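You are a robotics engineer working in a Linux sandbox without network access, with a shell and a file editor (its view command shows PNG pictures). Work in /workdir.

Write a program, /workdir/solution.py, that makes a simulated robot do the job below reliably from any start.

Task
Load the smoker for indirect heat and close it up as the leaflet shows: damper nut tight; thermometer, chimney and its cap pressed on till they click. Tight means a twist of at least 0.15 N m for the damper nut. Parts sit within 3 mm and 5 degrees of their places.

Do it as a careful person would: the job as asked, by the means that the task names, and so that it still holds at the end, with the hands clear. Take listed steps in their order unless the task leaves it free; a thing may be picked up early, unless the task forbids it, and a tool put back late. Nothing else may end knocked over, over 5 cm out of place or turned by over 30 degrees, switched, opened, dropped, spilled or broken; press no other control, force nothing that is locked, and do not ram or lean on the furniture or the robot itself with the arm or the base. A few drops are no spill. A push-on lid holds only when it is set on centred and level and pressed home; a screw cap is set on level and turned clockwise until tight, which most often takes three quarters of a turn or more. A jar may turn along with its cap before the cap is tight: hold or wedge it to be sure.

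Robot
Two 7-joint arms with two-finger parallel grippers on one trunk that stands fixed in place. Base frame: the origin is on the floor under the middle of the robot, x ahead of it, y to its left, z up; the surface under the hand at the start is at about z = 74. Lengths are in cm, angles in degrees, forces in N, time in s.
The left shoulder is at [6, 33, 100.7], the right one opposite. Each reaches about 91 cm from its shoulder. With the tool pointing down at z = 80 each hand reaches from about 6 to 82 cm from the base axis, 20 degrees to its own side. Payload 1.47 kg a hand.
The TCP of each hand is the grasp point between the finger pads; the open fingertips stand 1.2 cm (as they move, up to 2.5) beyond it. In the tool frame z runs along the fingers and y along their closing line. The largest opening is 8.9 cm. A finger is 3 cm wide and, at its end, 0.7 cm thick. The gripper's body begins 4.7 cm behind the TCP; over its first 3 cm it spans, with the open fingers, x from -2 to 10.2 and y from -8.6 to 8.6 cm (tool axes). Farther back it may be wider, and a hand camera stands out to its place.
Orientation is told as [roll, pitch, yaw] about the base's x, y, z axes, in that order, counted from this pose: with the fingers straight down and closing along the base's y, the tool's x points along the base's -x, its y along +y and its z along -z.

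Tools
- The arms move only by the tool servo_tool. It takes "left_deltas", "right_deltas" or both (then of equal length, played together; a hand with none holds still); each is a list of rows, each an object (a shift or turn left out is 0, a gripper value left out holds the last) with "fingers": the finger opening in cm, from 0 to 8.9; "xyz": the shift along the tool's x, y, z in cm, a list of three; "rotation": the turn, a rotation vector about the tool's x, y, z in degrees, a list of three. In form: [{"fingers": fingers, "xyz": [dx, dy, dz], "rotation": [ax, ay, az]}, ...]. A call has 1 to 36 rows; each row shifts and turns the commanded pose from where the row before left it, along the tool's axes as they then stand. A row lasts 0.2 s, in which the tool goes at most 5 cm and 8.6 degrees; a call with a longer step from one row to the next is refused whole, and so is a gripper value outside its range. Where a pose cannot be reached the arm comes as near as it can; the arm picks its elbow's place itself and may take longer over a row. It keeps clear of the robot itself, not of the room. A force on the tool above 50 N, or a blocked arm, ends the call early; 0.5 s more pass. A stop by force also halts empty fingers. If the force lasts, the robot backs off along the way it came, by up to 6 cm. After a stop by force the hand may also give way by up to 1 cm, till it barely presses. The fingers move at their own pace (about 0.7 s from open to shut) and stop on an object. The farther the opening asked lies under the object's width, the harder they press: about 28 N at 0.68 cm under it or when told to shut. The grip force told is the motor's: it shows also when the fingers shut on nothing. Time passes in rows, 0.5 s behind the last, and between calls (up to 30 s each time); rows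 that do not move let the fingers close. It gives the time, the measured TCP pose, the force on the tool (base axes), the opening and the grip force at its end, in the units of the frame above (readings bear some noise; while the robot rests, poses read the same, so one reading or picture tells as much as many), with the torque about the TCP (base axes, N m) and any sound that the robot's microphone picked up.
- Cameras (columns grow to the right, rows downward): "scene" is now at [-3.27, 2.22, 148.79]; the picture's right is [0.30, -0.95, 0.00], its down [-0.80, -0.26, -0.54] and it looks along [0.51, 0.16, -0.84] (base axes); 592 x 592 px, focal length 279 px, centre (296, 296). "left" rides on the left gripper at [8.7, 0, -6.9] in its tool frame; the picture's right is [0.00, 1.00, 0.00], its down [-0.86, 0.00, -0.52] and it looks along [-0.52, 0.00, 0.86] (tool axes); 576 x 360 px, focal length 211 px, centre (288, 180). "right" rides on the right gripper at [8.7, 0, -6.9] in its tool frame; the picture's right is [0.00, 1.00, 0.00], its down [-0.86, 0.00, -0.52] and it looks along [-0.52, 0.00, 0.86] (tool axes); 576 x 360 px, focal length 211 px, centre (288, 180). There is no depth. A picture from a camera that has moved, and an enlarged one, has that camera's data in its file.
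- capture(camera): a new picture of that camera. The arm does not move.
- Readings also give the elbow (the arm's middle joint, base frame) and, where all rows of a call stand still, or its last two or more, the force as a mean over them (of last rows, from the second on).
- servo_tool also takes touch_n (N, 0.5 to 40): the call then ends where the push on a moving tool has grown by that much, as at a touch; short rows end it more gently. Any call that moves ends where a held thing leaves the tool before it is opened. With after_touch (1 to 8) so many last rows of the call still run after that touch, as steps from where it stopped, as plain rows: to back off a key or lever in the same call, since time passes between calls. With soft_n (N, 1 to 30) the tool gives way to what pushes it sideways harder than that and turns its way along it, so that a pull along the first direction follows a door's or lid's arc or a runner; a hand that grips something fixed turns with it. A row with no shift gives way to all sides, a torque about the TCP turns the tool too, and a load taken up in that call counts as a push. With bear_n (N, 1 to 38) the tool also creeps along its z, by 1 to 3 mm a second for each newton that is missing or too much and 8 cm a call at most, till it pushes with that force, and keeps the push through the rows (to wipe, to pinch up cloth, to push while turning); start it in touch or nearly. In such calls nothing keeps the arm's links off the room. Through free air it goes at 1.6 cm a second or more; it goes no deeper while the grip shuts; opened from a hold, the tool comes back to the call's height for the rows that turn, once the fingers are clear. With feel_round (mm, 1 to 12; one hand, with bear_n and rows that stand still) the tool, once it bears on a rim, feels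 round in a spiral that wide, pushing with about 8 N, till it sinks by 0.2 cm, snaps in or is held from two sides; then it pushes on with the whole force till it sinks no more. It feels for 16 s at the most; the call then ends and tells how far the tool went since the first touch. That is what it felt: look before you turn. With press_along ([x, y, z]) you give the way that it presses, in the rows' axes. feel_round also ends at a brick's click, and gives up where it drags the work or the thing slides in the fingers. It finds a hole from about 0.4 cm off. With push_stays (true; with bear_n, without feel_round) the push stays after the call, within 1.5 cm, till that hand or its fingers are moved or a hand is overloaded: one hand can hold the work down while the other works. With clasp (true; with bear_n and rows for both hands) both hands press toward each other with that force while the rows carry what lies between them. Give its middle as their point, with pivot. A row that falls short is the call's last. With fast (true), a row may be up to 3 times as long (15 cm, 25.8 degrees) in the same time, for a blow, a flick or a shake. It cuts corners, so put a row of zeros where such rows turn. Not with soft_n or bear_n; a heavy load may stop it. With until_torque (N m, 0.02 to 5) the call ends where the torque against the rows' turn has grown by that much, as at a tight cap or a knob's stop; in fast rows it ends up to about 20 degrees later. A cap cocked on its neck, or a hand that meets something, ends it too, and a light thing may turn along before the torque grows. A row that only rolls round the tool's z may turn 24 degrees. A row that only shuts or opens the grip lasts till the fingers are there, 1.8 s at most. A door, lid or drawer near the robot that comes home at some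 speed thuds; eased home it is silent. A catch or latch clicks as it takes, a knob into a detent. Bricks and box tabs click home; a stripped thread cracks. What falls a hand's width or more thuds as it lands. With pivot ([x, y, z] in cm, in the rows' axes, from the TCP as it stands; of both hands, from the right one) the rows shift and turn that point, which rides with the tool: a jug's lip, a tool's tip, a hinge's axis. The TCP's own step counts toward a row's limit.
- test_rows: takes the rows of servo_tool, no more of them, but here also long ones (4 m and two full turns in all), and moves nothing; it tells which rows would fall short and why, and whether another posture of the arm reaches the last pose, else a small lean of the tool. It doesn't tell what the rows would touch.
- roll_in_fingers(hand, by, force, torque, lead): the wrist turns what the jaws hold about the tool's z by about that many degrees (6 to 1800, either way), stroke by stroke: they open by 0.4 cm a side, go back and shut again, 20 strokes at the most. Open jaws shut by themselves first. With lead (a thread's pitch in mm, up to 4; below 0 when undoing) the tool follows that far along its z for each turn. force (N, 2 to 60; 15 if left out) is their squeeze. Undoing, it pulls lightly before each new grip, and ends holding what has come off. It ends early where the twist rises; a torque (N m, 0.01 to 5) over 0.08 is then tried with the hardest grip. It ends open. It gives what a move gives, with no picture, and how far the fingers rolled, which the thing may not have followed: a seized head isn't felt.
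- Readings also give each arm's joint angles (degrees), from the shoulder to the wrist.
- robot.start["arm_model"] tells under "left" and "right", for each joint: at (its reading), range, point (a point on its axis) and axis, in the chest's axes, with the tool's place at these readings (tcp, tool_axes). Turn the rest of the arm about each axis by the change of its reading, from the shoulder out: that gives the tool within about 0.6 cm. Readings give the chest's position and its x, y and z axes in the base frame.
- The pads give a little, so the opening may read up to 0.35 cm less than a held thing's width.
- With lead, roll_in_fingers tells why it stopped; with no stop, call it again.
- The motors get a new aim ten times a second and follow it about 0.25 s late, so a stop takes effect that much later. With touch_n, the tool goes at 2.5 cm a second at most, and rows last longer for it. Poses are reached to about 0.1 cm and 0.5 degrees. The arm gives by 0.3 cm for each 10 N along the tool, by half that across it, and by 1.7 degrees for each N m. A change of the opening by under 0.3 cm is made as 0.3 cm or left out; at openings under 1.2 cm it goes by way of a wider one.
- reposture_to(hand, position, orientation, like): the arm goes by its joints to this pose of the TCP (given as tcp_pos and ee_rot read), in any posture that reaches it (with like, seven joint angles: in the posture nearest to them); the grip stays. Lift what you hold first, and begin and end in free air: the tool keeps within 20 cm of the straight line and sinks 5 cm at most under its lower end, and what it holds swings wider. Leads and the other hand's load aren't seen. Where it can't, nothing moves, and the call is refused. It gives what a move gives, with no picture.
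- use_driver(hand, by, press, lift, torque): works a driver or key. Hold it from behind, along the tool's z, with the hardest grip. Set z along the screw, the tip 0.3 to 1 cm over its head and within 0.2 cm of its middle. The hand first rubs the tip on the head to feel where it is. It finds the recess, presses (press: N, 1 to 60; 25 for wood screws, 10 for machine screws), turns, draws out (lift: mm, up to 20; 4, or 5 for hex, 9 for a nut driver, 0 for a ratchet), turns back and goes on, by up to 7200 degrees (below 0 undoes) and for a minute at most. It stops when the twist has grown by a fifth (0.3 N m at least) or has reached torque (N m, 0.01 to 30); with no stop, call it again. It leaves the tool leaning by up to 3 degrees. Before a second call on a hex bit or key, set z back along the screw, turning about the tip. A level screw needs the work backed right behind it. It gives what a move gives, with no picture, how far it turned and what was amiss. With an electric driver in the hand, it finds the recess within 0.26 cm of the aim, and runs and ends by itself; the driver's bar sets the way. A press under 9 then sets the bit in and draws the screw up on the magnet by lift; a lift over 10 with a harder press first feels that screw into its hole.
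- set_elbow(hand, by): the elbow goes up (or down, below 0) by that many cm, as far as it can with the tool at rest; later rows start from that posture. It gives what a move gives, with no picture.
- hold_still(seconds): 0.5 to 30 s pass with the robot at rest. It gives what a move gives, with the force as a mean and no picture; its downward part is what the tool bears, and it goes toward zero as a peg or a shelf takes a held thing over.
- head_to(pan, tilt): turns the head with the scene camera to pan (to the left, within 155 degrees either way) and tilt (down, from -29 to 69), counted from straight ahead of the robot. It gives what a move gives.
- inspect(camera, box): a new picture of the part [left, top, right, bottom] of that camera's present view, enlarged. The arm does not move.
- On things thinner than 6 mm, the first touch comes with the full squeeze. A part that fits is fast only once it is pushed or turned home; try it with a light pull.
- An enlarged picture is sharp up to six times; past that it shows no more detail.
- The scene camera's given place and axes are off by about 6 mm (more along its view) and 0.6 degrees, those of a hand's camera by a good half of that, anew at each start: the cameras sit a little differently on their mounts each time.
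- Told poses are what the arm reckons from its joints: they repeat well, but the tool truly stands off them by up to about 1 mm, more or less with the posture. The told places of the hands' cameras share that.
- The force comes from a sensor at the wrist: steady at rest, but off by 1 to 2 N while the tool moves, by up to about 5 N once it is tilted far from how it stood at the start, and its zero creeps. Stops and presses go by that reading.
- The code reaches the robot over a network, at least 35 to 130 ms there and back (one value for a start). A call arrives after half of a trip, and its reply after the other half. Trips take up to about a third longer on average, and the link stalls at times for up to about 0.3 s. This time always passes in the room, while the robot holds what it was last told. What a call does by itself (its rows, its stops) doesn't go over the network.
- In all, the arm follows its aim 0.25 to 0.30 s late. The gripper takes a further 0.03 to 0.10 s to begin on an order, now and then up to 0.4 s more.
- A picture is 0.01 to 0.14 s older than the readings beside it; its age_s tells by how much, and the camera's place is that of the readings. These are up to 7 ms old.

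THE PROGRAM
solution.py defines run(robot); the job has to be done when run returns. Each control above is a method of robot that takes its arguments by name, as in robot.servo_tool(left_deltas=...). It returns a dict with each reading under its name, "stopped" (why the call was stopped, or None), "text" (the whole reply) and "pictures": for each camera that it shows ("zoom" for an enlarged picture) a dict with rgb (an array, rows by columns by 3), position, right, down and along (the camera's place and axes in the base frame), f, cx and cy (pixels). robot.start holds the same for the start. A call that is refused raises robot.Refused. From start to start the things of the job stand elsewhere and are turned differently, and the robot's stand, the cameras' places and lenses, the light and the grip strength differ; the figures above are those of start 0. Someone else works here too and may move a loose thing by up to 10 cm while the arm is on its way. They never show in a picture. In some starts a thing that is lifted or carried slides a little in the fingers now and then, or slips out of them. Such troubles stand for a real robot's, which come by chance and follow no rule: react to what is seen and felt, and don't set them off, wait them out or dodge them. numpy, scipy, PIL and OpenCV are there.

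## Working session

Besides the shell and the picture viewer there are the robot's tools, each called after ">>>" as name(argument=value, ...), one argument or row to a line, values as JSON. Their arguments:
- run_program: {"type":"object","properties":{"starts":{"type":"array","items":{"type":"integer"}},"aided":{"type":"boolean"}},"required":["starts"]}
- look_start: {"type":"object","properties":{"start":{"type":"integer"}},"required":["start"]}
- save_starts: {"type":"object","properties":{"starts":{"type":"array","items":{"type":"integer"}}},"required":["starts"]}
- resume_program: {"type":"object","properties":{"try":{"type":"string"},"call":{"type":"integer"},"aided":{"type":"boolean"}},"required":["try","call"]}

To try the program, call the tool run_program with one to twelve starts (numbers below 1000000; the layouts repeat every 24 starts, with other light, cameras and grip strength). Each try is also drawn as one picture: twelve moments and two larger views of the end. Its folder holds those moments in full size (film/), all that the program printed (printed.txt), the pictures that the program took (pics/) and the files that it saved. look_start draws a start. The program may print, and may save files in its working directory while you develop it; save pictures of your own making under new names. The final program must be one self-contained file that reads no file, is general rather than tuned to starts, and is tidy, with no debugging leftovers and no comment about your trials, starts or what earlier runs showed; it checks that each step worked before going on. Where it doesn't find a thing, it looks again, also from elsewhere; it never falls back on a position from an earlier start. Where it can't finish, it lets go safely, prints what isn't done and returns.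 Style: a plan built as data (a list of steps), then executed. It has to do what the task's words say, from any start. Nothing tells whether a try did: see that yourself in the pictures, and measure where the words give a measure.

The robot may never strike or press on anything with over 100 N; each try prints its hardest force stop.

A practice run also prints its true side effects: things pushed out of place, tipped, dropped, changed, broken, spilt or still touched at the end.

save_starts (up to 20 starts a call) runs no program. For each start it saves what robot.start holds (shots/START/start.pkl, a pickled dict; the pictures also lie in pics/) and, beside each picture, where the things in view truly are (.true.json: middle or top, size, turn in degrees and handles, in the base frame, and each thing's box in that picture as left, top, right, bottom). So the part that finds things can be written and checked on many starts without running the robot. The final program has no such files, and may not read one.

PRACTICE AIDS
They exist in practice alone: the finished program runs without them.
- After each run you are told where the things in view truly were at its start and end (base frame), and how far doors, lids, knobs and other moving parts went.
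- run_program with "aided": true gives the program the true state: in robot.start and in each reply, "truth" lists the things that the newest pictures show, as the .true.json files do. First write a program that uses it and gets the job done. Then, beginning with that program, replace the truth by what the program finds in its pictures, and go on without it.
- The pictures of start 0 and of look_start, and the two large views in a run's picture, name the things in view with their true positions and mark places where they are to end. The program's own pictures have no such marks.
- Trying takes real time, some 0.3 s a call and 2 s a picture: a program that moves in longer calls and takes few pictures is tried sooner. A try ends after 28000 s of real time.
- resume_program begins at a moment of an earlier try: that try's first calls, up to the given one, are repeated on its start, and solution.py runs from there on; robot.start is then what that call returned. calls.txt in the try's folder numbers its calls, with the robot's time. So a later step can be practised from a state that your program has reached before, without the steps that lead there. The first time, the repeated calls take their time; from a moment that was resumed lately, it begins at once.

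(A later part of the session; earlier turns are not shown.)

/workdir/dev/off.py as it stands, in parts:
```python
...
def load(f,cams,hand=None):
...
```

```bash
cd /workdir; cat src/30_vision.py
```

```text
# ------------------------------------------------------------------------------------------ vision

class Camera:
    """A hand camera. Its offset from the told place is learnt from the pictures."""

    def __init__(self, shift=(0, 0, 0)):
        self.shift = shift            # how far its told place lies from the one that the tool's reading gives
        self.offset = np.zeros(6)
        self.certainty = np.diag(np.power([0.2, 0.2, 0.4, 0.35, 0.35, 0.35], -2))

    def learn_from_fingers(self, views):
        """Places the camera by the outline of the open fingers."""
        for reach in (0.8, 0.5, 0.3, 0.15, 0.1):
            rows, misses, weights = [], [], []
            for view in views:
                points, along = finger_edges(view.opening)
                points = apply(view.tool, points)
                scan = Scan(view, points, along @ view.tool[:3, :3].T, reach)
                miss, strength = scan.nearest()
                rows.append(view.mount_rows(points, scan.sight))
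                misses.append(miss)
                weights.append(strength * 140 / len(views))
            step, normal = solve(*map(np.concatenate, (rows, misses, weights)), 0.4 * reach, self.certainty, self.offset)
            self.offset = self.offset + step
        self.certainty = normal


def solve(rows, misses, weights, widths, prior, moved):
    """A least-squares step that ignores misses far beyond their widths, and its normal matrix."""
    step = np.zeros(len(prior))
    for _ in range(6):
        trusted = rows.T * weights / (1 + ((misses + rows @ step) / widths) ** 2) ** 2
        normal = trusted @ rows + prior
        step = -np.linalg.solve(normal, trusted @ misses + prior @ moved)
    return step, normal


class View:
    """One picture of a hand camera, with the pose of the tool that carried it."""

    def __init__(self, picture, camera, opening):
        axes = Rotation.from_matrix(np.array([picture[k] for k in ("right", "down", "along")]).T)
        self.told = frame(*np.subtract(picture["position"], camera.shift))
        self.told[:3, :3] = axes.as_matrix()
        self.camera, self.opening, self.tool = camera, opening, self.told @ inverse(CAMERA_MOUNT)
        self.focal, self.centre = picture["f"], np.array([picture["cx"], picture["cy"]]) - 0.5
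        self.image = np.sqrt(picture["rgb"].astype(np.float32)) * 16
        self.size = np.array(self.image.shape[1::-1])
        self.blind = self.cover([apply(self.tool, solid) for solid in finger_solids(opening) + [PALM]], 0.1)

    @property
    def pose(self):
        return self.told @ twist(self.camera.offset)

    @property
    def eye(self):
        return self.pose[:3, 3]

    def project(self, points):
        local = apply(inverse(self.pose), points)
        depth = np.maximum(local[..., 2], 0.3)
        return self.focal * local[..., :2] / depth[..., None] + self.centre, depth

    def cover(self, solids, margin):
        """A mask of the pixels that convex solids take up."""
        mask = np.zeros(self.size[::-1], np.uint8)
        for solid in solids:
            pixels, depth = self.project(solid)
            if depth.max() > 1:
                rim = cv2.convexHull(np.clip(pixels, -2e4, 2e4).round().astype(np.int32))
                cv2.fillConvexPoly(mask, rim, 1)
                cv2.polylines(mask, [rim], True, 1, int(2 * margin * self.focal / np.median(depth)) + 1)
        return mask

    def shows(self, points, blind=None):
        """Which points lie in the picture and clear of the gripper."""
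        pixels, depth = self.project(points)
        inside = np.all((pixels > 3) & (pixels < self.size - 4), axis=-1) & (depth > 2)
        u, v = np.where(inside[..., None], pixels, 0).round().astype(int).T
        return inside & ((self.blind if blind is None else blind)[v, u] == 0)

    def sample(self, pixels):
        pixels = pixels.astype(np.float32)
        return cv2.remap(self.image, pixels[..., 0], pixels[..., 1], cv2.INTER_LINEAR, borderMode=cv2.BORDER_REPLICATE)

    @cached_property
    def white(self):
        """The colour of the bench top: the commonest of the pale colours at the height of the table."""
        spots = np.array(list(product(np.arange(24, 86, 1.5), np.arange(-35, 60, 1.5), [TABLE])))
        spots = spots[self.shows(spots)]
        if len(spots) < 20:
            return np.full(3, 190, np.float32)
        tones = np.log(self.sample(self.project(spots)[0][None])[0] + 1)
        pale = tones[(np.ptp(tones, axis=1) < 0.2) & (tones[:, 1] > np.percentile(tones[:, 1], 80) - 0.25)]
        return np.exp(np.median(pale if len(pale) > 5 else tones, axis=0))

    def tones(self, colours):
        """Log brightness, log red/green and log blue/green of colours against the bench top."""
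        level = 2 * np.log((colours + 8) / (self.white + 8))
        return np.stack([level[..., 1], level[..., 0] - level[..., 1], level[..., 2] - level[..., 1]], axis=-1)

    def tones_at(self, points):
        points = points[self.shows(points)]
        return self.tones(self.sample(self.project(points)[0][None])[0]) if len(points) else np.zeros((0, 3))

    @cached_property
    def grain(self):
        """The size of gradient that is no more than noise."""
        return float(np.median(np.abs(cv2.Sobel(self.image[..., 1], cv2.CV_32F, 1, 0)))) / 8

    def mount_rows(self, points, sight):
        """How the points' distances from their planes of sight change with the camera's offset."""
        axes = self.pose[:3, :3]
        return -np.c_[sight @ axes, np.radians(np.cross(points - self.eye, sight)) @ axes]


class Scan:
    """What a view shows across model edges, up to reach to either side of them."""

    def __init__(self, view, points, along, reach):
        self.sight = unit(np.cross(points - view.eye, along))
        pixels, depth = view.project(points)
        tangent = unit(view.project(points + 0.01 * along)[0] - pixels)
        normal = np.c_[-tangent[:, 1], tangent[:, 0]]
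        per_cm = np.sum((view.project(points + 0.01 * self.sight)[0] - pixels) * normal, axis=1) / 0.01
        pixel = np.median(depth) / view.focal
        scale = max(1.0, 0.03 / pixel)
        self.blur = np.hypot(0.6 * pixel, 0.04)
        self.pitch = 0.5 * scale / per_cm                  # cm along the normal of the plane of sight per sample
        self.span = max(2 * reach / pixel / scale, 3)
        self.steps = np.arange(-int(self.span) - 9, int(self.span) + 10)
        grid = pixels[:, None, None] + scale * (0.5 * self.steps[:, None, None] * normal[:, None, None]
                                                + np.arange(-2, 3)[:, None] * tangent[:, None, None])
        strips = view.sample(grid.reshape(len(points), -1, 2)).reshape(len(points), -1, 5, 3)
        self.slope = slope = 2 * length(gaussian_filter1d(strips.mean(2), 1.8, axis=1, order=1))
        drift = length(strips[:, :, 3:].mean(2) - strips[:, :, :2].mean(2)) / 3
        crisp = np.maximum(slope - np.minimum(np.roll(slope, 6, 1), np.roll(slope, -6, 1)), 0) ** 2
        peak = (slope > np.roll(slope, 1, 1)) & (slope >= np.roll(slope, -1, 1)) & (np.abs(self.steps) <= self.span)
        self.strength = peak * crisp / (crisp + (1 + 1.5 * view.grain) ** 2 + 2 * drift ** 2)

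    def nearest(self):
        """How far each point lies from the likeliest edge across it, and how clear that edge is."""
        merit = self.strength * self.slope ** 0.2 * np.exp(-1.4 * (self.steps / self.span) ** 2)
        rows, best = np.arange(len(merit)), np.clip(merit.argmax(1), 1, len(self.steps) - 2)
        before, top, after = (self.slope[rows, best + k] for k in (-1, 0, 1))
        between = 0.5 * np.clip((before - after) / (before - 2 * top + after - 1e-9), -1, 1)
        return -(self.steps[best] + between) * self.pitch, self.strength[rows, best]

    def votes(self, shifts, width):
        """How clear an edge each point would lie on after each of the shifts (one column for each)."""
        sigma = max(width, self.blur) / np.median(np.abs(self.pitch))
        spread = self.strength.copy()
        for k in range(1, int(2 * sigma) + 2):
            fall = np.exp(-0.5 * (k / sigma) ** 2)
            spread = np.maximum(spread, fall * np.maximum(np.roll(self.strength, k, 1), np.roll(self.strength, -k, 1)))
        index = np.clip(np.rint(shifts / self.pitch[:, None]).astype(int) - self.steps[0], 0, len(self.steps) - 1)
        return np.take_along_axis(spread, index, axis=1)


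def hidden_by(things, points, eye):
    hidden = np.zeros(len(points), bool)
    for thing in things:
        rays, to_middle = eye - points, thing.middle - points
        share = np.clip(np.sum(rays * to_middle, axis=1) / np.sum(rays ** 2, axis=1), 0, 1)
        index = np.flatnonzero((length(to_middle - share[:, None] * rays) < thing.kind.shape.radius) & ~hidden)
        if len(index):
            into = inverse(thing.pose)
            hidden[index] = thing.kind.shape.hides(apply(into, points[index]), apply(into, eye))
    return hidden


def visible_edges(thing, views, others, most=400):
    """For each view that shows the thing: edge points in its own frame, their directions and lengths."""
    edges, others = {}, [other for other in others if other is not thing]
    for view in views:
        if view.shows(apply(thing.pose, thing.kind.shape.surface)).any():
            points, along, span = thing.trace or thing.kind.shape.outline(apply(inverse(thing.pose), view.eye))
            index = np.flatnonzero(view.shows(apply(thing.pose, points)))
            stride = len(index) // most + 1
            index = index[::stride]
            index = index[~hidden_by(others, apply(thing.pose, points[index]), view.eye)]
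            if len(index) > 5:
                edges[view] = points[index], along[index], span[index] * stride
    return edges


ON_TABLE = (2, 2, 0.001, 0.01, 0.01, 20)
ANY_WAY = (1, 1, 1, 15, 15, 20)
DICE = np.random.default_rng(0).uniform(-1, 1, (700, 6)) * np.r_[0, np.ones(699)][:, None]


def scans_of(thing, edges, reach, axes):
    """For each view: its scan of the thing's edges, their lengths, and how a motion shifts each across itself."""
    for view, (points, along, span) in edges.items():
        points = apply(thing.pose, points)
        scan = Scan(view, points, along @ thing.pose[:3, :3].T, reach)
        yield view, scan, span, np.c_[scan.sight @ axes, np.radians(np.cross(points - thing.middle, scan.sight)) @ axes]


def nudge(thing, motion, axes):
    pivot = frame(*thing.middle)
    thing.pose = pivot @ twist(np.r_[axes @ motion[:3], axes @ motion[3:]]) @ inverse(pivot) @ thing.pose


def vote(thing, edges, spread, reach, axes):
    """The motion, up to reach, that puts most of the thing's edges on edges in the views."""
    scans = list(scans_of(thing, edges, 1.5 * reach, axes))
    scope = np.minimum(1.5 * np.array(spread), np.repeat([reach, np.degrees(reach / thing.kind.shape.radius)], 3))
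    motions = DICE * scope
    for width in (reach / 5, 0):
        tally = sum((span / scan.blur) @ scan.votes(rows @ motions.T, width) for _, scan, span, rows in scans)
        ranked = motions[np.argsort(-tally * (1 - 0.01 * np.sum(np.square(motions / spread), axis=1)))]
        motions = np.resize(ranked[:10], DICE.shape) + 0.22 * DICE * scope
    return ranked[0]


def fit(things, views, others=(), spread=ON_TABLE, reach=0.7, axes=np.eye(3), calibrate=False, most=400):
    """Moves the things, by up to about reach, till their edges lie on those in the views.

    spread tells how far each may be off, along and about the given axes. With calibrate the
    cameras' offsets are improved too.
    """
    cameras = list(dict.fromkeys(view.camera for view in views)) if calibrate else []
    prior = block_diag(*[np.diag(np.power(spread, -2.0))] * len(things), *(camera.certainty for camera in cameras))
    moved = np.zeros((len(things) + len(cameras), 6))
    for i, thing in enumerate(things):
        edges = visible_edges(thing, views, others, min(most, 120))
        if edges and not calibrate:
            moved[i] = vote(thing, edges, spread, reach, axes)
            nudge(thing, moved[i], axes)
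    edges = [visible_edges(thing, views, others, most) for thing in things]
    for reach in (0.4, 0.3, 0.2, 0.12, 0.08) if calibrate else (0.2, 0.12, 0.08):
        terms = []
        for i, thing in enumerate(things):
            for view, scan, span, own in scans_of(thing, edges[i], reach, axes):
                miss, strength = scan.nearest()
                rows = np.zeros((len(miss), *moved.shape))
                rows[:, i] = own
                if calibrate:
                    points = apply(thing.pose, edges[i][view][0])
                    rows[:, len(things) + cameras.index(view.camera)] = view.mount_rows(points, scan.sight)
                terms.append((rows.reshape(len(miss), -1), miss, strength * span / scan.blur ** 2 / np.sqrt(1 + span.sum() / 10),
                              np.full(len(miss), max(0.35 * reach, 1.3 * scan.blur))))
        if not terms:
            break
        step, normal = solve(*map(np.concatenate, zip(*terms)), prior, moved.ravel())
        moved += step.reshape(-1, 6)
        for thing, motion in zip(things, step.reshape(-1, 6)):
            nudge(thing, motion, axes)
        for camera, motion in zip(cameras, step.reshape(-1, 6)[len(things):]):
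            camera.offset = camera.offset + motion
    for thing, seen in zip(things, edges):
        thing.support = support_of(thing, seen)
    for k, camera in enumerate(cameras, len(things)):
        own = slice(6 * k, 6 * k + 6)
        camera.certainty = inverse(inverse(normal)[own, own] + np.diag(np.repeat([0.01, 0.03], 3) ** 2))


def support_of(thing, edges):
    """The share of the thing's visible edges that the views bear out. A glimpse of it counts for little."""
    found = seen = most = 0.0
    for _, scan, span, _ in scans_of(thing, edges, 0.15, np.eye(3)):
        miss, strength = scan.nearest()
        found += np.sum(span * strength * np.exp(-0.5 * (miss / (1.5 * scan.blur)) ** 2)) / scan.blur
        seen += span.sum() / scan.blur
        most = max(most, span.sum())
    return found / (seen + 1e-9) * min(1.0, most / (2.5 * thing.kind.shape.radius))


def trace_of(thing, view, others):
    """The thing's edges as a view shows them: each model point is moved onto the edge next to it."""
    edges = visible_edges(Thing(thing.kind, thing.pose), [view], others)
    for _, scan, span, _ in scans_of(thing, edges, 0.2, np.eye(3)):
        (points, along, _), (miss, strength) = edges[view], scan.nearest()
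        return points - miss[:, None] * scan.sight @ thing.pose[:3, :3], along, span * strength


def tone_of(thing, views, others=()):
    """The median tone of a thing's upper side in the views."""
    points = apply(thing.pose, thing.kind.shape.middle + 0.8 * (top_points(thing.kind, thing.pose) - thing.kind.shape.middle))
    others = [other for other in others if other is not thing]
    tones = np.vstack([view.tones_at(points[~hidden_by(others, points, view.eye)]) for view in views])
    return np.median(tones, axis=0) if len(tones) else np.zeros(3)


def top_points(kind, pose):
    """Points of the surface that show from above, in the kind's own frame."""
    points = kind.shape.surface
    points = points[~kind.shape.hides(points, apply(inverse(pose), pose[:3, 3] + (0, 0, 500)))]
    return points[::len(points) // 60 + 1]


def tone_match(kind, tones):
    return 1 / (1 + 0.25 * np.sum(np.square((tones - np.float32(kind.tone)) / np.float32([0.5, 0.12, 0.15])), axis=-1))


class Sweep:
    """The views laid over each other on level planes, where a part's outline shows at its own height."""

    CELL, STEP, TURNS = 0.3, 0.5, 8

    def __init__(self, views, low, high, masked=()):
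        self.low = np.array(low, float)
        self.size = tuple(((np.array(high) - low) / self.CELL).astype(int))
        self.views = [(v, 1 - (v.blind | v.cover(masked, 0.2))) for v in views]
        self.levels = {}

    def level(self, z):
        """Edge strength by direction, and tone, on the plane nearest to z."""
        key = round((z - TABLE) / self.STEP)
        if key not in self.levels:
            self.levels[key] = self.merge(TABLE + key * self.STEP)
        return self.levels[key]

    def merge(self, z):
        cells = np.array([[0, self.CELL, self.low[0]], [self.CELL, 0, self.low[1]], [0, 0, z], [0, 0, 1]])
        x, y = np.meshgrid(*(low + self.CELL * np.arange(n, dtype=np.float32) for low, n in zip(self.low, self.size)),
                           indexing="ij")
        total, weights = np.zeros((*self.size, 5), np.float32), np.zeros(self.size, np.float32)
        for view, free in self.views:
            lens = np.array([[view.focal, 0, view.centre[0]], [0, view.focal, view.centre[1]], [0, 0, 1]])
            warp = lens @ inverse(view.pose)[:3] @ cells
            eye = view.eye
            blurred = cv2.GaussianBlur(view.image, None, max(0.4, 0.4 * self.CELL * view.focal / (eye[2] - z)))
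            flat = cv2.warpPerspective(blurred, warp, self.size[::-1], flags=cv2.WARP_INVERSE_MAP | cv2.INTER_LINEAR)
            valid = cv2.warpPerspective(free, warp, self.size[::-1], flags=cv2.WARP_INVERSE_MAP | cv2.INTER_NEAREST)
            ahead = (x - eye[0]) * view.pose[0, 2] + (y - eye[1]) * view.pose[1, 2] + (z - eye[2]) * view.pose[2, 2] > 2
            steep = (eye[2] - z) ** 2 / ((x - eye[0]) ** 2 + (y - eye[1]) ** 2 + (eye[2] - z) ** 2)
            weight = (cv2.erode(valid, None) * ahead * steep ** 2).astype(np.float32)
            dx, dy = cv2.Sobel(flat, cv2.CV_32F, 0, 1) / 8, cv2.Sobel(flat, cv2.CV_32F, 1, 0) / 8
            xx, yy, xy = (cv2.transform(p, np.ones((1, 3))) for p in (dx * dx, dy * dy, dx * dy))
            energy = xx + yy + 15
            total += weight[..., None] * np.dstack([(xx - yy) / energy, 2 * xy / energy, view.tones(flat)])
            weights += weight
        cos, sin = (cv2.GaussianBlur(total[..., k] / (weights + 0.1), None, 0.7) for k in (0, 1))
        doubled = 2 * np.pi * np.arange(self.TURNS) / self.TURNS
        return ([np.float32(np.cos(a)) * cos + np.float32(np.sin(a)) * sin for a in doubled],
                total[..., 2:] / (weights[..., None] + 1e-6))

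    def gather(self, total, plane, point):
        """Adds what the plane holds at an offset from each cell."""
        shifts = np.round(point[:2] / self.CELL).astype(int)
        if np.all(np.abs(shifts) < self.size):
            to = tuple(slice(max(-s, 0), n - max(s, 0)) for s, n in zip(shifts, self.size))
            source = tuple(slice(max(s, 0), n - max(-s, 0)) for s, n in zip(shifts, self.size))
            total[to] += plane[source]

    def candidates(self, kind, rest, count, yaws=None):
        """The likeliest poses of a kind that lies in a rest pose (which holds its height), with their scores."""
        shape = kind.shape
        points, along, span = shape.outline(apply(inverse(rest), apply(rest, shape.middle) + (0, 0, 300)))
        points, along = apply(rest, points), along @ rest[:3, :3].T
        span = span * (np.abs(along[:, 2]) < 0.8)
        chosen = np.searchsorted(np.cumsum(span), (np.arange(90) + 0.5) / 90 * span.sum())
        points, along = points[chosen], along[chosen]
        tops = apply(rest, shape.middle + 0.7 * (top_points(kind, rest)[::4] - shape.middle))
        height = np.percentile(points[:, 2], 70)
        likeness = tone_match(kind, self.level(height)[1])
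        if yaws is None:
            arc = 360 if rest[2, 2] < 0.99 else 360 / kind.fold if kind.fold else 0
            yaws = np.linspace(0, arc, int(arc / min(15, 40 / shape.radius)) + 1, endpoint=False)
        best, best_yaw = np.full(self.size, -1, np.float32), np.zeros(self.size, np.float32)
        for yaw in yaws:
            edges, tones = np.zeros(self.size, np.float32), np.zeros(self.size, np.float32)
            directions = np.arctan2(along[:, 1], along[:, 0]) + np.radians(yaw + 90)
            for point, direction in zip(apply(frame(yaw=yaw), points), directions):
                self.gather(edges, self.level(point[2])[0][round(direction / np.pi * self.TURNS) % self.TURNS], point)
            for point in apply(frame(yaw=yaw), tops):
                self.gather(tones, likeness, point)
            score = (edges / len(points) + 0.05) * tones / len(tops)
            best_yaw[score > best] = yaw
            np.maximum(best, score, out=best)
        peaks = np.argwhere(best == cv2.dilate(best, np.ones((9, 9), np.uint8)))
        peaks = peaks[np.argsort(-best[tuple(peaks.T)])[:count]]
        return [(best[i, j], frame(*(self.low + self.CELL * np.array([i, j])), 0, best_yaw[i, j]) @ rest) for i, j in peaks]


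def find_bench(views):
    """Of the rectangles whose edges the views show, the one that is palest within against without."""
    def paleness(pose, beyond):
        x, y = 32.8 + beyond, 49 + beyond
        line = np.linspace([(-x, -y, 0), (-x, -y, 0), (-x, y, 0)], [(-x, y, 0), (0, -y, 0), (0, y, 0)], 40)
        return tone_match(BENCH, np.vstack([view.tones_at(apply(pose, line.reshape(-1, 3))) for view in views])).mean()

    guesses = Sweep(views, (15, -60), (100, 80)).candidates(BENCH, frame(z=TABLE), 20, [0])
    bench = Thing(BENCH, max(guesses, key=lambda guess: guess[0] * (paleness(guess[1], -1.2) - paleness(guess[1], 1.2)))[1])
    fit([bench], views)
    return bench.pose


def overlap(a, b):
    """The larger share of one thing that lies within the other's hull."""
    if length(a.middle - b.middle) > a.kind.shape.radius + b.kind.shape.radius:
        return 0.0
    shares = []
    for one, other in ((a, b), (b, a)):
        points, planes = one.kind.shape.surface, other.kind.shape.hull_planes
        points = apply(inverse(other.pose) @ one.pose, points[::len(points) // 150 + 1])
        shares.append(np.mean((points @ planes[:, :3].T + planes[:, 3]).max(1) < -0.1))
    return max(shares)


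def best_views(views, point, count):
    """The views that show a point from nearest and steepest."""
    def worth(view):
        ray = view.eye - point
        return view.shows(point + block(-2, 2, -2, 2, 0, 0)).mean() * view.focal * ray[2] / (ray @ ray)
    return sorted(views, key=worth, reverse=True)[:count]


def search(kinds, views, known, low, high, floors, least):
    """Finds things of the listed kinds between the corners low and high, if their merit reaches least.

    floors lists the level surfaces that they may lie on, as (the thing it belongs to, height).
    """
    solid = [t for t in known if all(t is not owner for owner, _ in floors) and t.kind is not BENCH]
    masked = [apply(t.pose, t.kind.shape.hull) for t in solid]
    masked += [apply(t.pose, part) for t in known if t.kind is BENCH
               for part in OVERHANG + BENCH_EDGES + SURROUNDINGS.shape.solids[1:]]
    sweep, options = Sweep(views, low, high, masked), []
    for kind in dict.fromkeys(kinds):
        guesses = [(score, Thing(kind, pose)) for (owner, height), rest in product(floors, kind.rests)
                   for score, pose in sweep.candidates(kind, raised(rest, height), 20)
                   if lies_over(apply(pose, kind.shape.middle), owner)]
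        guesses = [thing for _, thing in sorted(guesses, key=lambda guess: -guess[0])
                   if all(overlap(thing, other) < 0.15 for other in solid)]
        for guess in guesses[:kinds.count(kind) + (2 if kind.shape.radius > 6 else 7)]:
            near = best_views(views, guess.middle, 5)
            options += [weigh(Thing(kind, guess.pose @ mistake), near, known) for mistake in kind.mistakes]
            if any(owner.kind is BOARD and lies_over(guess.middle, owner) for owner, _ in floors):
                options.append(weigh(guess, near, known, ANY_WAY))
    found, missing = [], list(kinds)
    for merit, thing in sorted(options, key=lambda option: -option[0]):
        if merit > least and thing.kind in missing and all(overlap(thing, other) < 0.15 for other in found + solid):
            found.append(thing)
            missing.remove(thing.kind)
    return found


def weigh(thing, views, known, spread=ON_TABLE):
    """Fits a guess, and returns its merit with it."""
    fit([thing], views, known, spread)
    merit = thing.support * tone_match(thing.kind, tone_of(thing, views, known)) ** 0.5
    if thing.kind.details:
        details = Thing(Kind("details", thing.kind.details), thing.pose)
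        merit *= 0.7 + 0.6 * support_of(details, visible_edges(details, views, [*known, thing]))
    return merit * (1 if spread is ON_TABLE else 0.9), thing


def lies_over(point, owner):
    shape = owner.kind.shape
    beyond = np.abs(apply(inverse(owner.pose), point) - shape.middle) - np.ptp(shape.corners, axis=0) / 2
    return np.all(beyond[:2] < ((0, 10) if owner.kind is BENCH else 2))


def straighten(thing):
    """Turns a round thing about its own axis so that its y lies level, as grips on a lying part need it."""
    if thing.kind.fold == 0 and np.hypot(*thing.pose[2, :2]) > 0.05:
        thing.pose = thing.pose @ frame(yaw=np.degrees(np.arctan2(thing.pose[2, 1], thing.pose[2, 0])))


def pose_freely(thing, views, known, heights):
    """Fits a small thing that may lie any way, trying many tilts; a rest on one of the heights is preferred."""
    kind, options = thing.kind, []
    for tilt in (0, 25, 50, 75, 100, 130, 180):
        for heading in np.arange(0, 360, 45 if 0 < tilt < 180 else 360):
            lean = frame(yaw=heading) @ turn(y=tilt) @ frame(yaw=yaw_of(thing.pose) - heading)
            guess = Thing(kind, frame(*thing.middle) @ lean @ frame(*-kind.shape.middle))
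            fit([guess], views, known, ANY_WAY, 0.8, most=80)
            options.append(guess)
    options = sorted(options, key=lambda guess: -guess.support)[:4]
    for guess in options:
        fit([guess], views, known, ANY_WAY, 0.3)
    best = max(options, key=lambda guess: guess.support)
    thing.pose, thing.support = best.pose, 0.93 * best.support
    for guess, flip, rest, height in product(options[:2], kind.flips, kind.rests, heights):
        pose = guess.pose @ flip
        if abs(tilt_of(pose) - tilt_of(rest)) < 12:
            heading = np.degrees(np.arctan2(pose[1, 2], pose[0, 2])) if tilt_of(rest) else yaw_of(pose)
            resting = Thing(kind, frame(*guess.middle[:2], height, heading) @ rest)
            if abs(resting.middle[2] - guess.middle[2]) < 0.5:
                fit([resting], views, known, ON_TABLE, 0.3)
                if resting.support > thing.support:
                    thing.pose, thing.support = resting.pose, resting.support
    straighten(thing)
```

```bash
cd /workdir; cat dev/hook.py dev/e4.py dev/e1.py; ls runs/025_start29 | head -100; ls runs/025_start29/pics | wc -l; ls shots | head -40; ls start0/pics; cat dev/leaf5.py
```

```text
# ---- dev hook (never in the final file)
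import sys, pickle, time, traceback, os
np.set_printoptions(precision=2,suppress=True,linewidth=200)
NAMES={'smoker firebox':FIREBOX,'charcoal basket':BASKET,'charcoal briquette':BRIQUETTE,'hickory stick':STICK,'heat baffle':BAFFLE,'drip pan':PAN,'cooking grate':GRATE,'peppered brisket piece':MEAT,'smoker lid':LID,'vent damper':DAMPER,'grease cup':CUP,'damper nut':NUT,'lid thermometer':THERMOMETER,'chimney pipe':PIPE,'chimney cap':CAP,'fittings board':BOARD}
class Dev: n=0; v=0; job=None; truth=None; depth=0; t=0
LAST={}
def watch():
    held=[a.load.kind for a in Dev.job.arms if a.load] if Dev.job else []
    for x in Dev.truth:
        k=NAMES.get(x['name']); c=np.array(x['centre']); old=LAST.setdefault(x['name'],[]); most={BRIQUETTE:6,STICK:2}.get(k,1)
        if not k: continue
        d=[length(c-o) for o in old]
        if k in held or Dev.job and any(t.kind is k and t.base and length(t.middle-c)<1.5 for t in Dev.job.things) and len(old)==most==1 and min(d)>3: LAST[x['name']]=[]
        elif len(old)<most and min(d,default=9)>1: old.append(c)
        elif d and min(d)>0.35:
            seen=[np.array(y['centre']) for y in Dev.truth if y['name']==x['name']]
            i=min(range(len(old)),key=lambda i:d[i]+99*any(length(old[i]-q)<.35 for q in seen))
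            print(f"  TRUTH moved {x['name']} {old[i]} -> {c} tilt {x['tilt']} call {Dev.n}"); old[i]=c
class Spy:
    def __init__(s,r): s._r=r; s.start=r.start; s.Refused=r.Refused
    def __getattr__(s,name):
        f=getattr(s._r,name)
        def g(**k):
            r=f(**k); Dev.n+=1; Dev.t=r.get('time_s',Dev.t)
            if r.get('truth'):
                Dev.truth=r['truth']; watch()
            if r.get('heard') and name in('test_rows','capture','inspect'): print('HEARD in',name,r['heard'],Dev.n)
            if name=='test_rows':
                if 'short' in r['text']: print('   test:',r['text'][:260])
            elif name not in('capture','inspect'):
                h=k.get('hand') or ('left' if 'left_deltas' in k else 'right'); rows=k.get(h+'_deltas',[])
                opt={a:(np.round(b,2).tolist() if a=='press_along' else b) for a,b in k.items() if not a.endswith('deltas') and a not in('hand','press_along')}
                ex=[l for l in r['text'].split('\n') if not l.startswith(('left_','right_','chest','head','time_s','stopped','stops so','truth')) and 'joints allow' not in l]
                st=(r['stopped'] or '').replace('the force on the tool changed by as much as was asked; the commanded pose now lies on the row\'s line, as far along as the tool got','TOUCH').replace('stopped in ','')
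                print(f"   c{Dev.n} {Dev.t:.0f}s {h[0]} {name if name!='servo_tool' else len(rows)} {opt or ''} p{r[h+'_tcp_pos']} r{r[h+'_ee_rot']} F{r[h+'_contact_force']} T{r[h+'_ft_torque']} w{r[h+'_grip_width']} g{r[h+'_gripper_force']} J{np.round(r[h+'_joint angles']).astype(int).tolist()} e{r[h+'_elbow'][2]:.0f} {st} {ex or ''}".replace(', ',','))
            return r
        return g
_View=View.__init__
def vinit(s,picture,camera,opening):
    _View(s,picture,camera,opening); Dev.v+=1; s.id=Dev.v; s.path=os.path.abspath(f'v{Dev.v:03d}.pkl')
    j=Dev.job; hand=[a.name for a in j.arms if a.camera is camera][0]
    pickle.dump(dict(picture={k:(cv2.imencode('.png',v)[1] if k=='rgb' else v) for k,v in picture.items()},hand=hand,shift=camera.shift,offset=camera.offset,opening=opening,things=[(t.kind.name,t.pose) for t in j.things],truth=Dev.truth,call=Dev.n),open(f'v{Dev.v:03d}.pkl','wb'))
View.__init__=vinit
def truth_of(t):
    c=[x for x in Dev.truth or [] if NAMES.get(x['name']) is t.kind]
    if not c: return ''
    x=min(c,key=lambda x:length(np.array(x['centre'])-t.middle)); m=t.middle-([0,0,1.25] if t.kind is FIREBOX else 0)
    return f" | truth d{m-np.array(x['centre'])} yaw {x['yaw']} tilt {x['tilt']}"
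_fit=fit
def fit(things,views,*a,**k):
    if Dev.depth or len(things)!=1 or not views: return _fit(things,views,*a,**k)
    t=things[0]; m0=t.middle; p0=t.pose; _fit(things,views,*a,**k)
    print(f"  fit v{','.join(str(v.id) for v in views)} {t.kind.name} sup {t.support:.2f} at{t.middle} yaw {yaw_of(t.pose):.1f} tilt {tilt_of(t.pose):.1f} d{t.middle-m0} r{motion_of(t.pose@inverse(p0))[3:].round(1)}{truth_of(t)}")
    with open('fits.pkl','ab') as f: pickle.dump(([v.id for v in views],t.kind.name,p0,t.pose,t.support),f)
def quiet(name,after):
    f=globals()[name]
    def g(*a,**k):
        Dev.depth+=1; t0=time.process_time()
        try: r=f(*a,**k)
        finally: Dev.depth-=1
        after(r,a,time.process_time()-t0); return r
    globals()[name]=g
def tell(t): return f"{t.kind.name} {t.middle} yaw {yaw_of(t.pose):.0f} tilt {tilt_of(t.pose):.0f} sup {t.support:.2f}"
quiet('search',lambda r,a,dt:print(f'  search {len(a[0])} least {a[-1]} {dt:.1f}s:','; '.join(tell(t) for t in r)))
def pf(r,a,dt):
    print(f'  freely v{[v.id for v in a[1]]} {dt:.1f}s',tell(a[0]),truth_of(a[0]))
    with open('fits.pkl','ab') as f: pickle.dump(([v.id for v in a[1]],a[0].kind.name,a[0].pose,a[0].pose,a[0].support),f)
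quiet('pose_freely',pf)
_choose=Handler.choose
def choose(s,parts,goals,mt):
    t0=time.process_time(); r=_choose(s,parts,goals,mt); part=r.part if r else parts[0]
    print(f'  choose {time.process_time()-t0:.1f}s',tell(part),r and f"{r.arm.name} cost {r.cost:.2f} open {r.opening:.1f} drop {r.drop:.2f} tilts {tilt_of(part.pose@r.grip@DOWN):.0f}/{tilt_of(r.goal@r.carry@DOWN):.0f}/{tilt_of(r.goal):.0f} tip{apply(r.grip,[0,0,fingertip(r.hold.width)])} to {r.goal[:3,3]}"); return r
_check=Handler.check_load
def check(s,arm,view):
    t=arm.load; m=t.kind.shape.middle; p0=arm.load_pose; Dev.depth+=1; b=support_of(t,visible_edges(t,[view],s.scene.things))
    try: _check(s,arm,view)
    finally: Dev.depth-=1
    c=[x for x in Dev.truth or [] if NAMES.get(x['name']) is t.kind]; tr=''
    if c:
        x=min(c,key=lambda x:length(np.array(x['centre'])-t.middle)); tr=f" | true{apply(inverse(view.tool),x['centre'])} tilt {x['tilt']} (est {tilt_of(t.pose):.0f})"
    print(f"  load v{view.id} {t.kind.name} at{apply(arm.load_pose,m)} s{b:.2f} {f'SLID d{apply(arm.load_pose,m)-apply(p0,m)} r{motion_of(arm.load_pose@inverse(p0))[3:].round(1)}' if p0 is not arm.load_pose else ''}{tr}")
Handler.check_load=check
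Handler.choose=choose
_refit=Scene.refit
def refit(s,t,views,*a,**k):
    m0=t.middle; Dev.depth+=1
    try: r=_refit(s,t,views,*a,**k)
    finally: Dev.depth-=1
    print(f"  refit v{','.join(str(v.id) for v in views)} {t.kind.name} {'' if r else 'GONE '}s{t.support:.2f} n{len(t.views)} at{t.middle} yaw {yaw_of(t.pose):.1f} tilt {tilt_of(t.pose):.1f} d{t.middle-m0}{truth_of(t)}"); return r
Scene.refit=refit
_init=Job.__init__
def init(s,*a): _init(s,*a); Dev.job=s.scene; Dev.J=s
Job.__init__=init
def state(job):
    I=job.scene.inventory
    return dict(things=[(t.kind.name,t.pose,t.support,I.index(t.base) if t.base else None,t.found,[getattr(v,'path',None) for v in t.views]) for t in I],cams=[(a.camera.shift,a.camera.offset,a.camera.certainty) for a in job.scene.arms],done={PLAN.index(s):I.index(t) if t else None for s,t in job.done.items()},home=[I.index(t) for t in job.home],leeway=job.leeway,call=Dev.n,v=Dev.v)
_attempt=Job.attempt
def attempt(s,step):
    i=PLAN.index(step); n=s.tries[step]+1
    print(f'== step {i} {step} call {Dev.n} t {Dev.t} real {time.time()-Dev.t0:.0f}'); pickle.dump(state(s),open(f"state{i}{'' if n==1 else '_%d'%n}.pkl",'wb'))
    return _attempt(s,step)
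Job.attempt=attempt
_verify=Put.measure
def verify(step,s,part,*a,**k):
    try: return _verify(step,s,part,*a,**k)
    finally:
        c=[x for x in Dev.truth or [] if NAMES.get(x['name']) is part.kind]; b=[x for x in Dev.truth or [] if NAMES.get(x['name']) is step.onto]
        if c and b:
            x=min(c,key=lambda x:length(np.array(x['centre'])-part.middle)); B=[t for t in s.scene.inventory if t.kind is step.onto][0]
            P=nearest_turn(B.kind,frame(*b[0]['centre'][:2],b[0]['foot_top_z'][0],b[0]['yaw']),B.pose)@frame(-B.kind.shape.middle[0])
            d=apply(inverse(P),x['centre'])-step.place-[0,0,x['size'][2]/2]
            print(f"  TRUE offset {part.kind.name} {d} yaw {(x['yaw']-b[0]['yaw']+45)%90-45:.0f} tilt {x['tilt']}")
Put.measure=verify
def restore(robot,path):
    st=pickle.load(open(path,'rb'))
    s0=pickle.load(open(os.path.dirname(path)+'/start0.pkl','rb')); pickle.dump(s0,open('start0.pkl','wb'))
    now=robot._r.hold_still(seconds=.5); robot.start={**s0,**{k:v for k,v in now.items() if k!='pictures'}}
    job=Job(robot,PLAN); sc=job.scene; I=sc.inventory; seen={}
    for a,c in zip(sc.arms,st['cams']): a.camera.shift,a.camera.offset,a.camera.certainty=c
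    def view(p):
        if p not in seen:
            d=pickle.load(open(p,'rb')); d['picture']['rgb']=cv2.imdecode(d['picture']['rgb'],1); v=seen[p]=View.__new__(View); _View(v,d['picture'],sc.arms[d['hand']=='right'].camera,d['opening']); v.id=-int(p[-7:-4]); v.path=p
        return seen[p]
    for t,x in zip(I,st['things']): t.pose,t.support,t.base,t.found,t.views=x[1],x[2],None if x[3] is None else I[x[3]],x[4],[view(p) for p in x[5]]
    job.done={PLAN[i]:None if j is None else I[j] for i,j in st['done'].items()}; job.home={I[j] for j in st['home']}; job.leeway=st['leeway']
    Dev.n=st['call']+1; return job
_run=run
def run(robot):
    sys.stdout=open('log.txt','w',buffering=1); Dev.t0=time.time(); robot=Spy(robot)
    if 'arm_model' in robot.start: pickle.dump({k:({h:{a:b for a,b in p.items() if a!='rgb'} for h,p in v.items()} if k=='pictures' else v) for k,v in robot.start.items()},open('start0.pkl','wb'))
    try: globals().get('experiment',_run)(robot)
    except Exception: traceback.print_exc(file=sys.stdout)
    print('END calls',Dev.n,'t',Dev.t,'real',round(time.time()-Dev.t0))
ATTEMPTS=2
START=int(os.getcwd().split('start')[-1][:6].strip('/')) if 'start' in os.getcwd() else -1
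def experiment(robot):
    job=Job(robot,PLAN); job.scene.survey(); job.done[PLAN[0]]=None
    p=job.the(PIPE)
    if START in (29,53):
        PIPE.__dict__['symmetries']=PIPE.symmetries[:24]; PIPE.flips=(frame(),)
        if p.pose[1,2]>0: p.pose=p.pose@upside_down(PIPE_LENGTH); straighten(p)
        _pf=pose_freely
        def pf(t,*a):
            z=t.pose[:3,2].copy()
            if t.kind is PIPE: PIPE.flips=(frame(),upside_down(PIPE_LENGTH))
            _pf(t,*a); PIPE.flips=(frame(),)
            if t.kind is PIPE:
                if t.pose[:3,2]@z<0: t.pose=t.pose@upside_down(PIPE_LENGTH); straighten(t)
                print('pipe axis',z,t.pose[:3,2])
        globals()['pose_freely']=pf
    steps_=[s for s in PLAN if s is CLOSE_UP or getattr(s,'part',None) in (PIPE,CAP)]
    for s in steps_:
        for _ in range(1 if s is steps_[-1] else 2):
            if s not in job.done: job.attempt(s)
    cap=job.the(CAP); arm=job.handler.grip_in_place(cap,CAP.holds[0]._replace(pitches=LEANS))
    print('PULL left',arm.feel_to(raised(arm.pose,.7),4,.1)); job.handler.let_go(arm)
    job.retire()
ATTEMPTS=4
calls.txt
film
film.png
fits.pkl
log.txt
pics
printed.txt
solution.py
start0.pkl
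state19.pkl
state20.pkl
state21.pkl
state27.pkl
state28.pkl
state29.pkl
state30.pkl
v001.pkl
v002.pkl
v003.pkl
v004.pkl
v005.pkl
v006.pkl
v007.pkl
v008.pkl
v009.pkl
v010.pkl
v011.pkl
v012.pkl
v013.pkl
v014.pkl
v015.pkl
v016.pkl
v017.pkl
v018.pkl
v019.pkl
v020.pkl
v021.pkl
v022.pkl
v023.pkl
v024.pkl
v025.pkl
v026.pkl
v027.pkl
v028.pkl
v029.pkl
v030.pkl
v031.pkl
v032.pkl
v033.pkl
v034.pkl
v035.pkl
v036.pkl
v037.pkl
v038.pkl
v039.pkl
v040.pkl
v041.pkl
v042.pkl
v043.pkl
v044.pkl
v045.pkl
v046.pkl
v047.pkl
v048.pkl
v049.pkl
v050.pkl
v051.pkl
v052.pkl
v053.pkl
v054.pkl
v055.pkl
v056.pkl
v057.pkl
v058.pkl
v059.pkl
v060.pkl
v061.pkl
128
0
1
10
11
2
3
4
5
6
7
8
9
000_left.json
000_left.png
000_right.json
000_right.png
000_scene.json
000_scene.png
exec(open('dev/leaf3.py').read().split("\nims=[]")[0])
gr=sh(m_rest.grate(dict(s=1.41,y1=8.36,z1=.31,r1=.16,a=13,b=8.36,z2=.2,r2=.17,hy=3,hz=3.57,hr=.22)),0,0,9.8)
im=img('leaf10_0'); g=np.log(im.astype(float).mean(2)+6); S=Shape(BOXS+gr,.3)
_,M=fitpanel('leaf10_0',[(FL,(138,20)),(FR,(454,97)),(RING,(440,221)),((14.05,-9.55,12.3),(370,240)),((0,3,13.4),(258,98)),((13.5,9,2.5),(447,180))],no,{})
best=None; rng=np.random.default_rng(0); x0=np.r_[M.ravel()[:8],M.ravel()[8:11]*1e3]; x0[8:]=[-1.7,-.6,1]
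P=np.array([FL,FR,RING,NR,(0,3,13.4),(0,-3,13.4),(0,-3,10.2),(13.5,9,2.5)]); U=proj(M,P)
idx0=S.visible(eye(M))
for t in range(25):
    Un=U+rng.normal(0,1.5,U.shape); x=least_squares(lambda x:np.r_[(proj(mk(x),P)-Un).ravel(),3*(x[8:]-x0[8:])],x0).x
    for reach in(3,2.5,2,1.5,1.5):
        M=mk(x); uv=proj(M,S.P[idx0]); idx=idx0[(uv[:,0]>130)&(uv[:,1]<240)&~((uv[:,0]>282)&(uv[:,0]<385)&(uv[:,1]<172))]
        q,nn,w=lines(g,M,S.P[idx],S.D[idx],reach)
        f=lambda x:np.r_[((proj(mk(x),S.P[idx])-q)*nn).sum(1)*w,.5*(x[8:]-x0[8:])]
        x=least_squares(f,x,loss='cauchy',f_scale=reach/4).x
    sc=(w*np.exp(-(((proj(mk(x),S.P[idx])-q)*nn).sum(1)/.4)**2)).sum()
    if best is None or sc>best[0]: best=(sc,x)
M=mk(best[1]); print(best)
L=lambda im:np.log(im.mean(2)+6)
p=scan2('leaf10_0',M,meat,r(5,9),[0],r(11,17),L)
sheet([show('leaf10_0',M,gr+sh(meat,*p))],1)
```

```bash
cd /workdir; cat dev/vv.py; grep -n -i "pipe" runs/025_start29/log.txt | cut -c1-220 | head -40; ls dev/known; ls; ls shots/5 shots/5/pics
```

```text
"""vv.py RUN ids... : montage of saved views"""
import sys,pickle,cv2,numpy as np,glob
d=sorted(glob.glob(f'/workdir/runs/{sys.argv[1]}*'))[-1]; ims=[]
for i in sys.argv[2:]:
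    v=pickle.load(open(f'{d}/v{int(i):03d}.pkl','rb')); im=cv2.imdecode(v['picture']['rgb'],1)
    im=cv2.resize((255*(im/255.)**.7).astype(np.uint8),(576,360)); cv2.putText(im,i,(5,15),0,.5,(255,255,0)); ims.append(im)
while len(ims)%2: ims.append(ims[0]*0)
cv2.imwrite('/tmp/m.png',np.vstack([np.hstack(ims[k:k+2]) for k in range(0,len(ims),2)])[...,::-1])
19:  search 3 least 0.43 3.8s: thermometer [67.11 -6.32 75.55] yaw 0 tilt 0 sup 0.52; grease cup [68.64 38.6  76.25] yaw -1 tilt 0 sup 0.52; chimney pipe [65.14 20.61 75.95] yaw 121 tilt 90 sup 0.46
40:  fit v16,10,2,15,9 chimney pipe sup 0.54 at[65.03 20.81 75.95] yaw 118.8 tilt 90.0 d[-0.11  0.2  -0.  ] r[ 0.  -0.  -2.3]
42:== step 19 bring the chimney pipe within reach call 32 t 41.5 real 115
72:== step 27 put the chimney pipe in its place call 64 t 113.6 real 203
76:  freely v[26, 27, 28] 2.3s chimney pipe [65.03 20.74 75.95] yaw 119 tilt 90 sup 0.67 
77:pipe axis [ 0.48 -0.88 -0.  ] [ 0.49 -0.87 -0.  ]
78:  choose 0.1s chimney pipe [65.03 20.74 75.95] yaw 119 tilt 90 sup 0.67 None
79:  choose 0.2s chimney pipe [65.03 20.74 75.95] yaw 119 tilt 90 sup 0.67 left cost 7.36 open 5.7 drop 0.00 tilts 17/8/90 tip[-0.34  0.09  3.55] to [43.98 38.07 75.95]
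81:  refit v29 chimney pipe s0.62 n4 at[65.04 20.75 75.95] yaw 119.5 tilt 90.0 d[ 0.01  0.01 -0.  ]
83:  refit v30 chimney pipe s0.63 n5 at[65.04 20.76 75.95] yaw 119.5 tilt 90.0 d[ 0.    0.01 -0.  ]
88:  load v32 chimney pipe at[-1.01  0.    2.22] s0.82 
90:  load v33 chimney pipe at[-1.01  0.    2.22] s0.77 
99:  refit v34 chimney pipe s0.69 n1 at[46.62 38.16 75.95] yaw -165.2 tilt 90.0 d[-0.01  0.11 -0.  ]
103:  freely v[35, 36, 37] 2.4s chimney pipe [46.57 38.18 75.84] yaw -0 tilt 89 sup 0.67 
104:pipe axis [ 1. -0. -0.] [ 1.   -0.   -0.01]
105:  choose 0.2s chimney pipe [46.57 38.18 75.84] yaw 180 tilt 91 sup 0.67 left cost 5.36 open 5.7 drop 0.00 tilts 46/45/0 tip[-0.25  0.    3.35] to [54.67  4.4  91.7 ]
107:  refit v38 chimney pipe s0.77 n4 at[46.58 38.2  75.84] yaw -179.8 tilt 90.8 d[ 0.01  0.02 -0.  ]
109:  refit v39 chimney pipe s0.82 n5 at[46.58 38.19 75.84] yaw -180.0 tilt 90.8 d[ 0.   -0.01 -0.  ]
114:  load v41 chimney pipe at[-0.68  0.    2.78] s0.88 
116:  load v42 chimney pipe at[-0.68  0.    2.78] s0.81 
119:  load v43 chimney pipe at[-0.68  0.    2.78] s0.81 
124:  load v44 chimney pipe at[-0.83 -0.01  2.91] s0.52 SLID d[-0.16 -0.01  0.13] r[ 0.   1.3 -0.2]
133:  refit v45 chimney pipe s0.88 n1 at[54.39  4.24 94.35] yaw -89.4 tilt 0.0 d[-0.3  -0.09 -0.  ]
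137:  refit v45,46,47,48,49 chimney pipe s0.71 n5 at[54.39  4.29 94.35] yaw -89.7 tilt 0.0 d[ 0.27  0.13 -0.  ]
138:  refit v45,46,47,48,49 chimney pipe s0.82 n6 at[54.37  4.25 94.13] yaw -92.8 tilt 0.2 d[-0.02 -0.03 -0.22]
139:chimney pipe: 0.23 cm and 0.2 degrees off its place
140:== step 28 press the chimney pipe home call 148 t 252.3 real 469
known0.pkl
known1.pkl
known10.pkl
known11.pkl
known2.pkl
known3.pkl
known4.pkl
known5.pkl
known6.pkl
known7.pkl
known8.pkl
known9.pkl
dev
pics
runs
shots
solution.py
src
start0
shots/5:
pics
start.pkl

shots/5/pics:
000_left.json
000_left.png
000_left.true.json
000_right.json
000_right.png
000_right.true.json
000_scene.json
000_scene.png
000_scene.true.json
```

```bash
cd /workdir; python - <<'E'
import pickle,glob,numpy as np
np.set_printoptions(precision=1,suppress=True,linewidth=200)
for k in range(12):
    d=pickle.load(open(f'dev/known/known{k}.pkl','rb'))
    if k==0: print(type(d), d.keys() if isinstance(d,dict) else d[:2])
    T=d if isinstance(d,list) else d['things']
    B=[t[1] for t in T if t[0]=='fittings board']
    print('layout',k, 'board', B[0][:3,3] if B else None, np.degrees(np.arctan2(B[0][1,0],B[0][0,0])).round() if B else None)
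    for t in T:
        if t[0] in('chimney pipe','chimney cap','lid thermometer','damper nut','vent damper','grease cup') and B:
            P=np.linalg.inv(B[0])@t[1]; print('    ',t[0].ljust(16),P[:3,3],P[:3,2])
E
```

```text
<class 'tuple'> ([('bench', array([[ 1. , -0. ,  0. , 56.4],
       [ 0. ,  1. ,  0. , 12.1],
       [-0. , -0. ,  1. , 74. ],
       [ 0. ,  0. ,  0. ,  1. ]])), ('lid', array([[-0.1,  1. ,  0. , 52.2],
       [-1. , -0.1,  0. , 44.9],
       [ 0. , -0. ,  1. , 74. ],
       [ 0. ,  0. ,  0. ,  1. ]])), ('firebox', array([[ 0. ,  1. ,  0. , 50.5],
       [-1. ,  0. ,  0. , 13. ],
       [ 0. , -0. ,  1. , 74. ],
       [ 0. ,  0. ,  0. ,  1. ]])), ('drip pan', array([[  1. ,   0. ,  -0. ,  33. ],
       [ -0. ,   1. ,   0. , -25.2],
       [  0. ,  -0. ,   1. ,  74. ],
       [  0. ,   0. ,   0. ,   1. ]])), ('brisket', array([[ 1. , -0.2, -0. , 28.9],
       [ 0.2,  1. ,  0. , -7.8],
       [ 0. , -0. ,  1. , 74. ],
       [ 0. ,  0. ,  0. ,  1. ]])), ('cooking grate', array([[ -0. ,  -1. ,   0. ,  49.3],
       [  1. ,  -0. ,   0. , -21.7],
       [ -0. ,   0. ,   1. ,  74. ],
       [  0. ,   0. ,   0. ,   1. ]])), ('hickory stick', array([[ 1. , -0. ,  0. , 29.8],
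       [ 0. ,  1. , -0. ,  8.1],
       [-0. ,  0. ,  1. , 74. ],
       [ 0. ,  0. ,  0. ,  1. ]])), ('hickory stick', array([[ 1. , -0.1, -0. , 36.8],
       [ 0.1,  1. , -0. ,  8.7],
       [ 0. ,  0. ,  1. , 74. ],
       [ 0. ,  0. ,  0. ,  1. ]])), ('charcoal basket', array([[-0.1, -1. , -0. , 30.1],
       [ 1. , -0.1, -0. , 60.4],
       [ 0. , -0. ,  1. , 74. ],
       [ 0. ,  0. ,  0. ,  1. ]])), ('fittings board', array([[ -0.1,   1. ,  -0. ,  63.6],
       [ -1. ,  -0.1,   0. , -22.3],
       [  0. ,   0. ,   1. ,  74. ],
       [  0. ,   0. ,   0. ,   1. ]])), ('heat baffle', array([[ 1. , -0.1,  0. , 36.2],
       [ 0.1,  1. , -0. , -7.1],
       [-0. ,  0. ,  1. , 74. ],
       [ 0. ,  0. ,  0. ,  1. ]])), ('briquette', array([[ 1. , -0. ,  0. , 36.8],
       [ 0. ,  1. , -0. , 28.1],
       [-0. ,  0. ,  1. , 74. ],
       [ 0. ,  0. ,  0. ,  1. ]])), ('briquette', array([[ 0.4, -0.9, -0. , 36.6],
       [ 0.9,  0.4,  0. , 18.3],
       [-0. , -0. ,  1. , 74. ],
       [ 0. ,  0. ,  0. ,  1. ]])), ('briquette', array([[ 1. , -0.2, -0. , 36.3],
       [ 0.2,  1. ,  0. , 35.7],
       [ 0. , -0. ,  1. , 74. ],
       [ 0. ,  0. ,  0. ,  1. ]])), ('briquette', array([[ 1. ,  0.1, -0. , 68.2],
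       [-0.1,  1. , -0. , 41.5],
       [ 0. ,  0. ,  1. , 74. ],
       [ 0. ,  0. ,  0. ,  1. ]])), ('briquette', array([[ 1. , -0.3, -0. , 29.1],
       [ 0.3,  1. ,  0. , 33.8],
       [ 0. , -0. ,  1. , 74. ],
       [ 0. ,  0. ,  0. ,  1. ]])), ('briquette', array([[ 1. ,  0.1, -0. , 26.4],
       [-0.1,  1. ,  0. , 27.4],
       [ 0. , -0. ,  1. , 74. ],
       [ 0. ,  0. ,  0. ,  1. ]])), ('chimney cap', array([[  1. ,  -0. ,  -0. ,  65.3],
       [  0. ,   1. ,   0. , -10.9],
       [  0. ,  -0. ,   1. ,  74.8],
       [  0. ,   0. ,   0. ,   1. ]])), ('damper nut', array([[ 1. ,  0. ,  0. , 75.8],
       [-0. ,  1. , -0. ,  8.6],
       [-0. ,  0. ,  1. , 74. ],
       [ 0. ,  0. ,  0. ,  1. ]])), ('vent damper', array([[ 0.9, -0.4, -0. , 75.9],
       [ 0.4,  0.9,  0. , -7.6],
       [ 0. , -0. ,  1. , 74. ],
       [ 0. ,  0. ,  0. ,  1. ]])), ('grease cup', array([[ 1. , -0. , -0. , 64.6],
       [ 0. ,  1. ,  0. , 14.2],
       [ 0. , -0. ,  1. , 74. ],
       [ 0. ,  0. ,  0. ,  1. ]])), ('thermometer', array([[  1. ,  -0. ,  -0. ,  67.4],
       [  0. ,   1. ,  -0. , -22.8],
       [  0. ,   0. ,   1. ,  74. ],
       [  0. ,   0. ,   0. ,   1. ]])), ('chimney pipe', array([[ 0. , -0.6, -0.8, 77.9],
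       [-0. , -0.8,  0.6, 42.7],
       [-1. ,  0. , -0. , 76. ],
       [ 0. ,  0. ,  0. ,  1. ]]))], {'left': array([ 0.1,  0. , -0.1,  0.1,  0. ,  0.2]), 'right': array([ 0. , -0. , -0.5,  0. ,  0.2,  0.5])})Traceback (most recent call last):
  File "<stdin>", line 6, in <module>
TypeError: tuple indices must be integers or slices, not str
```

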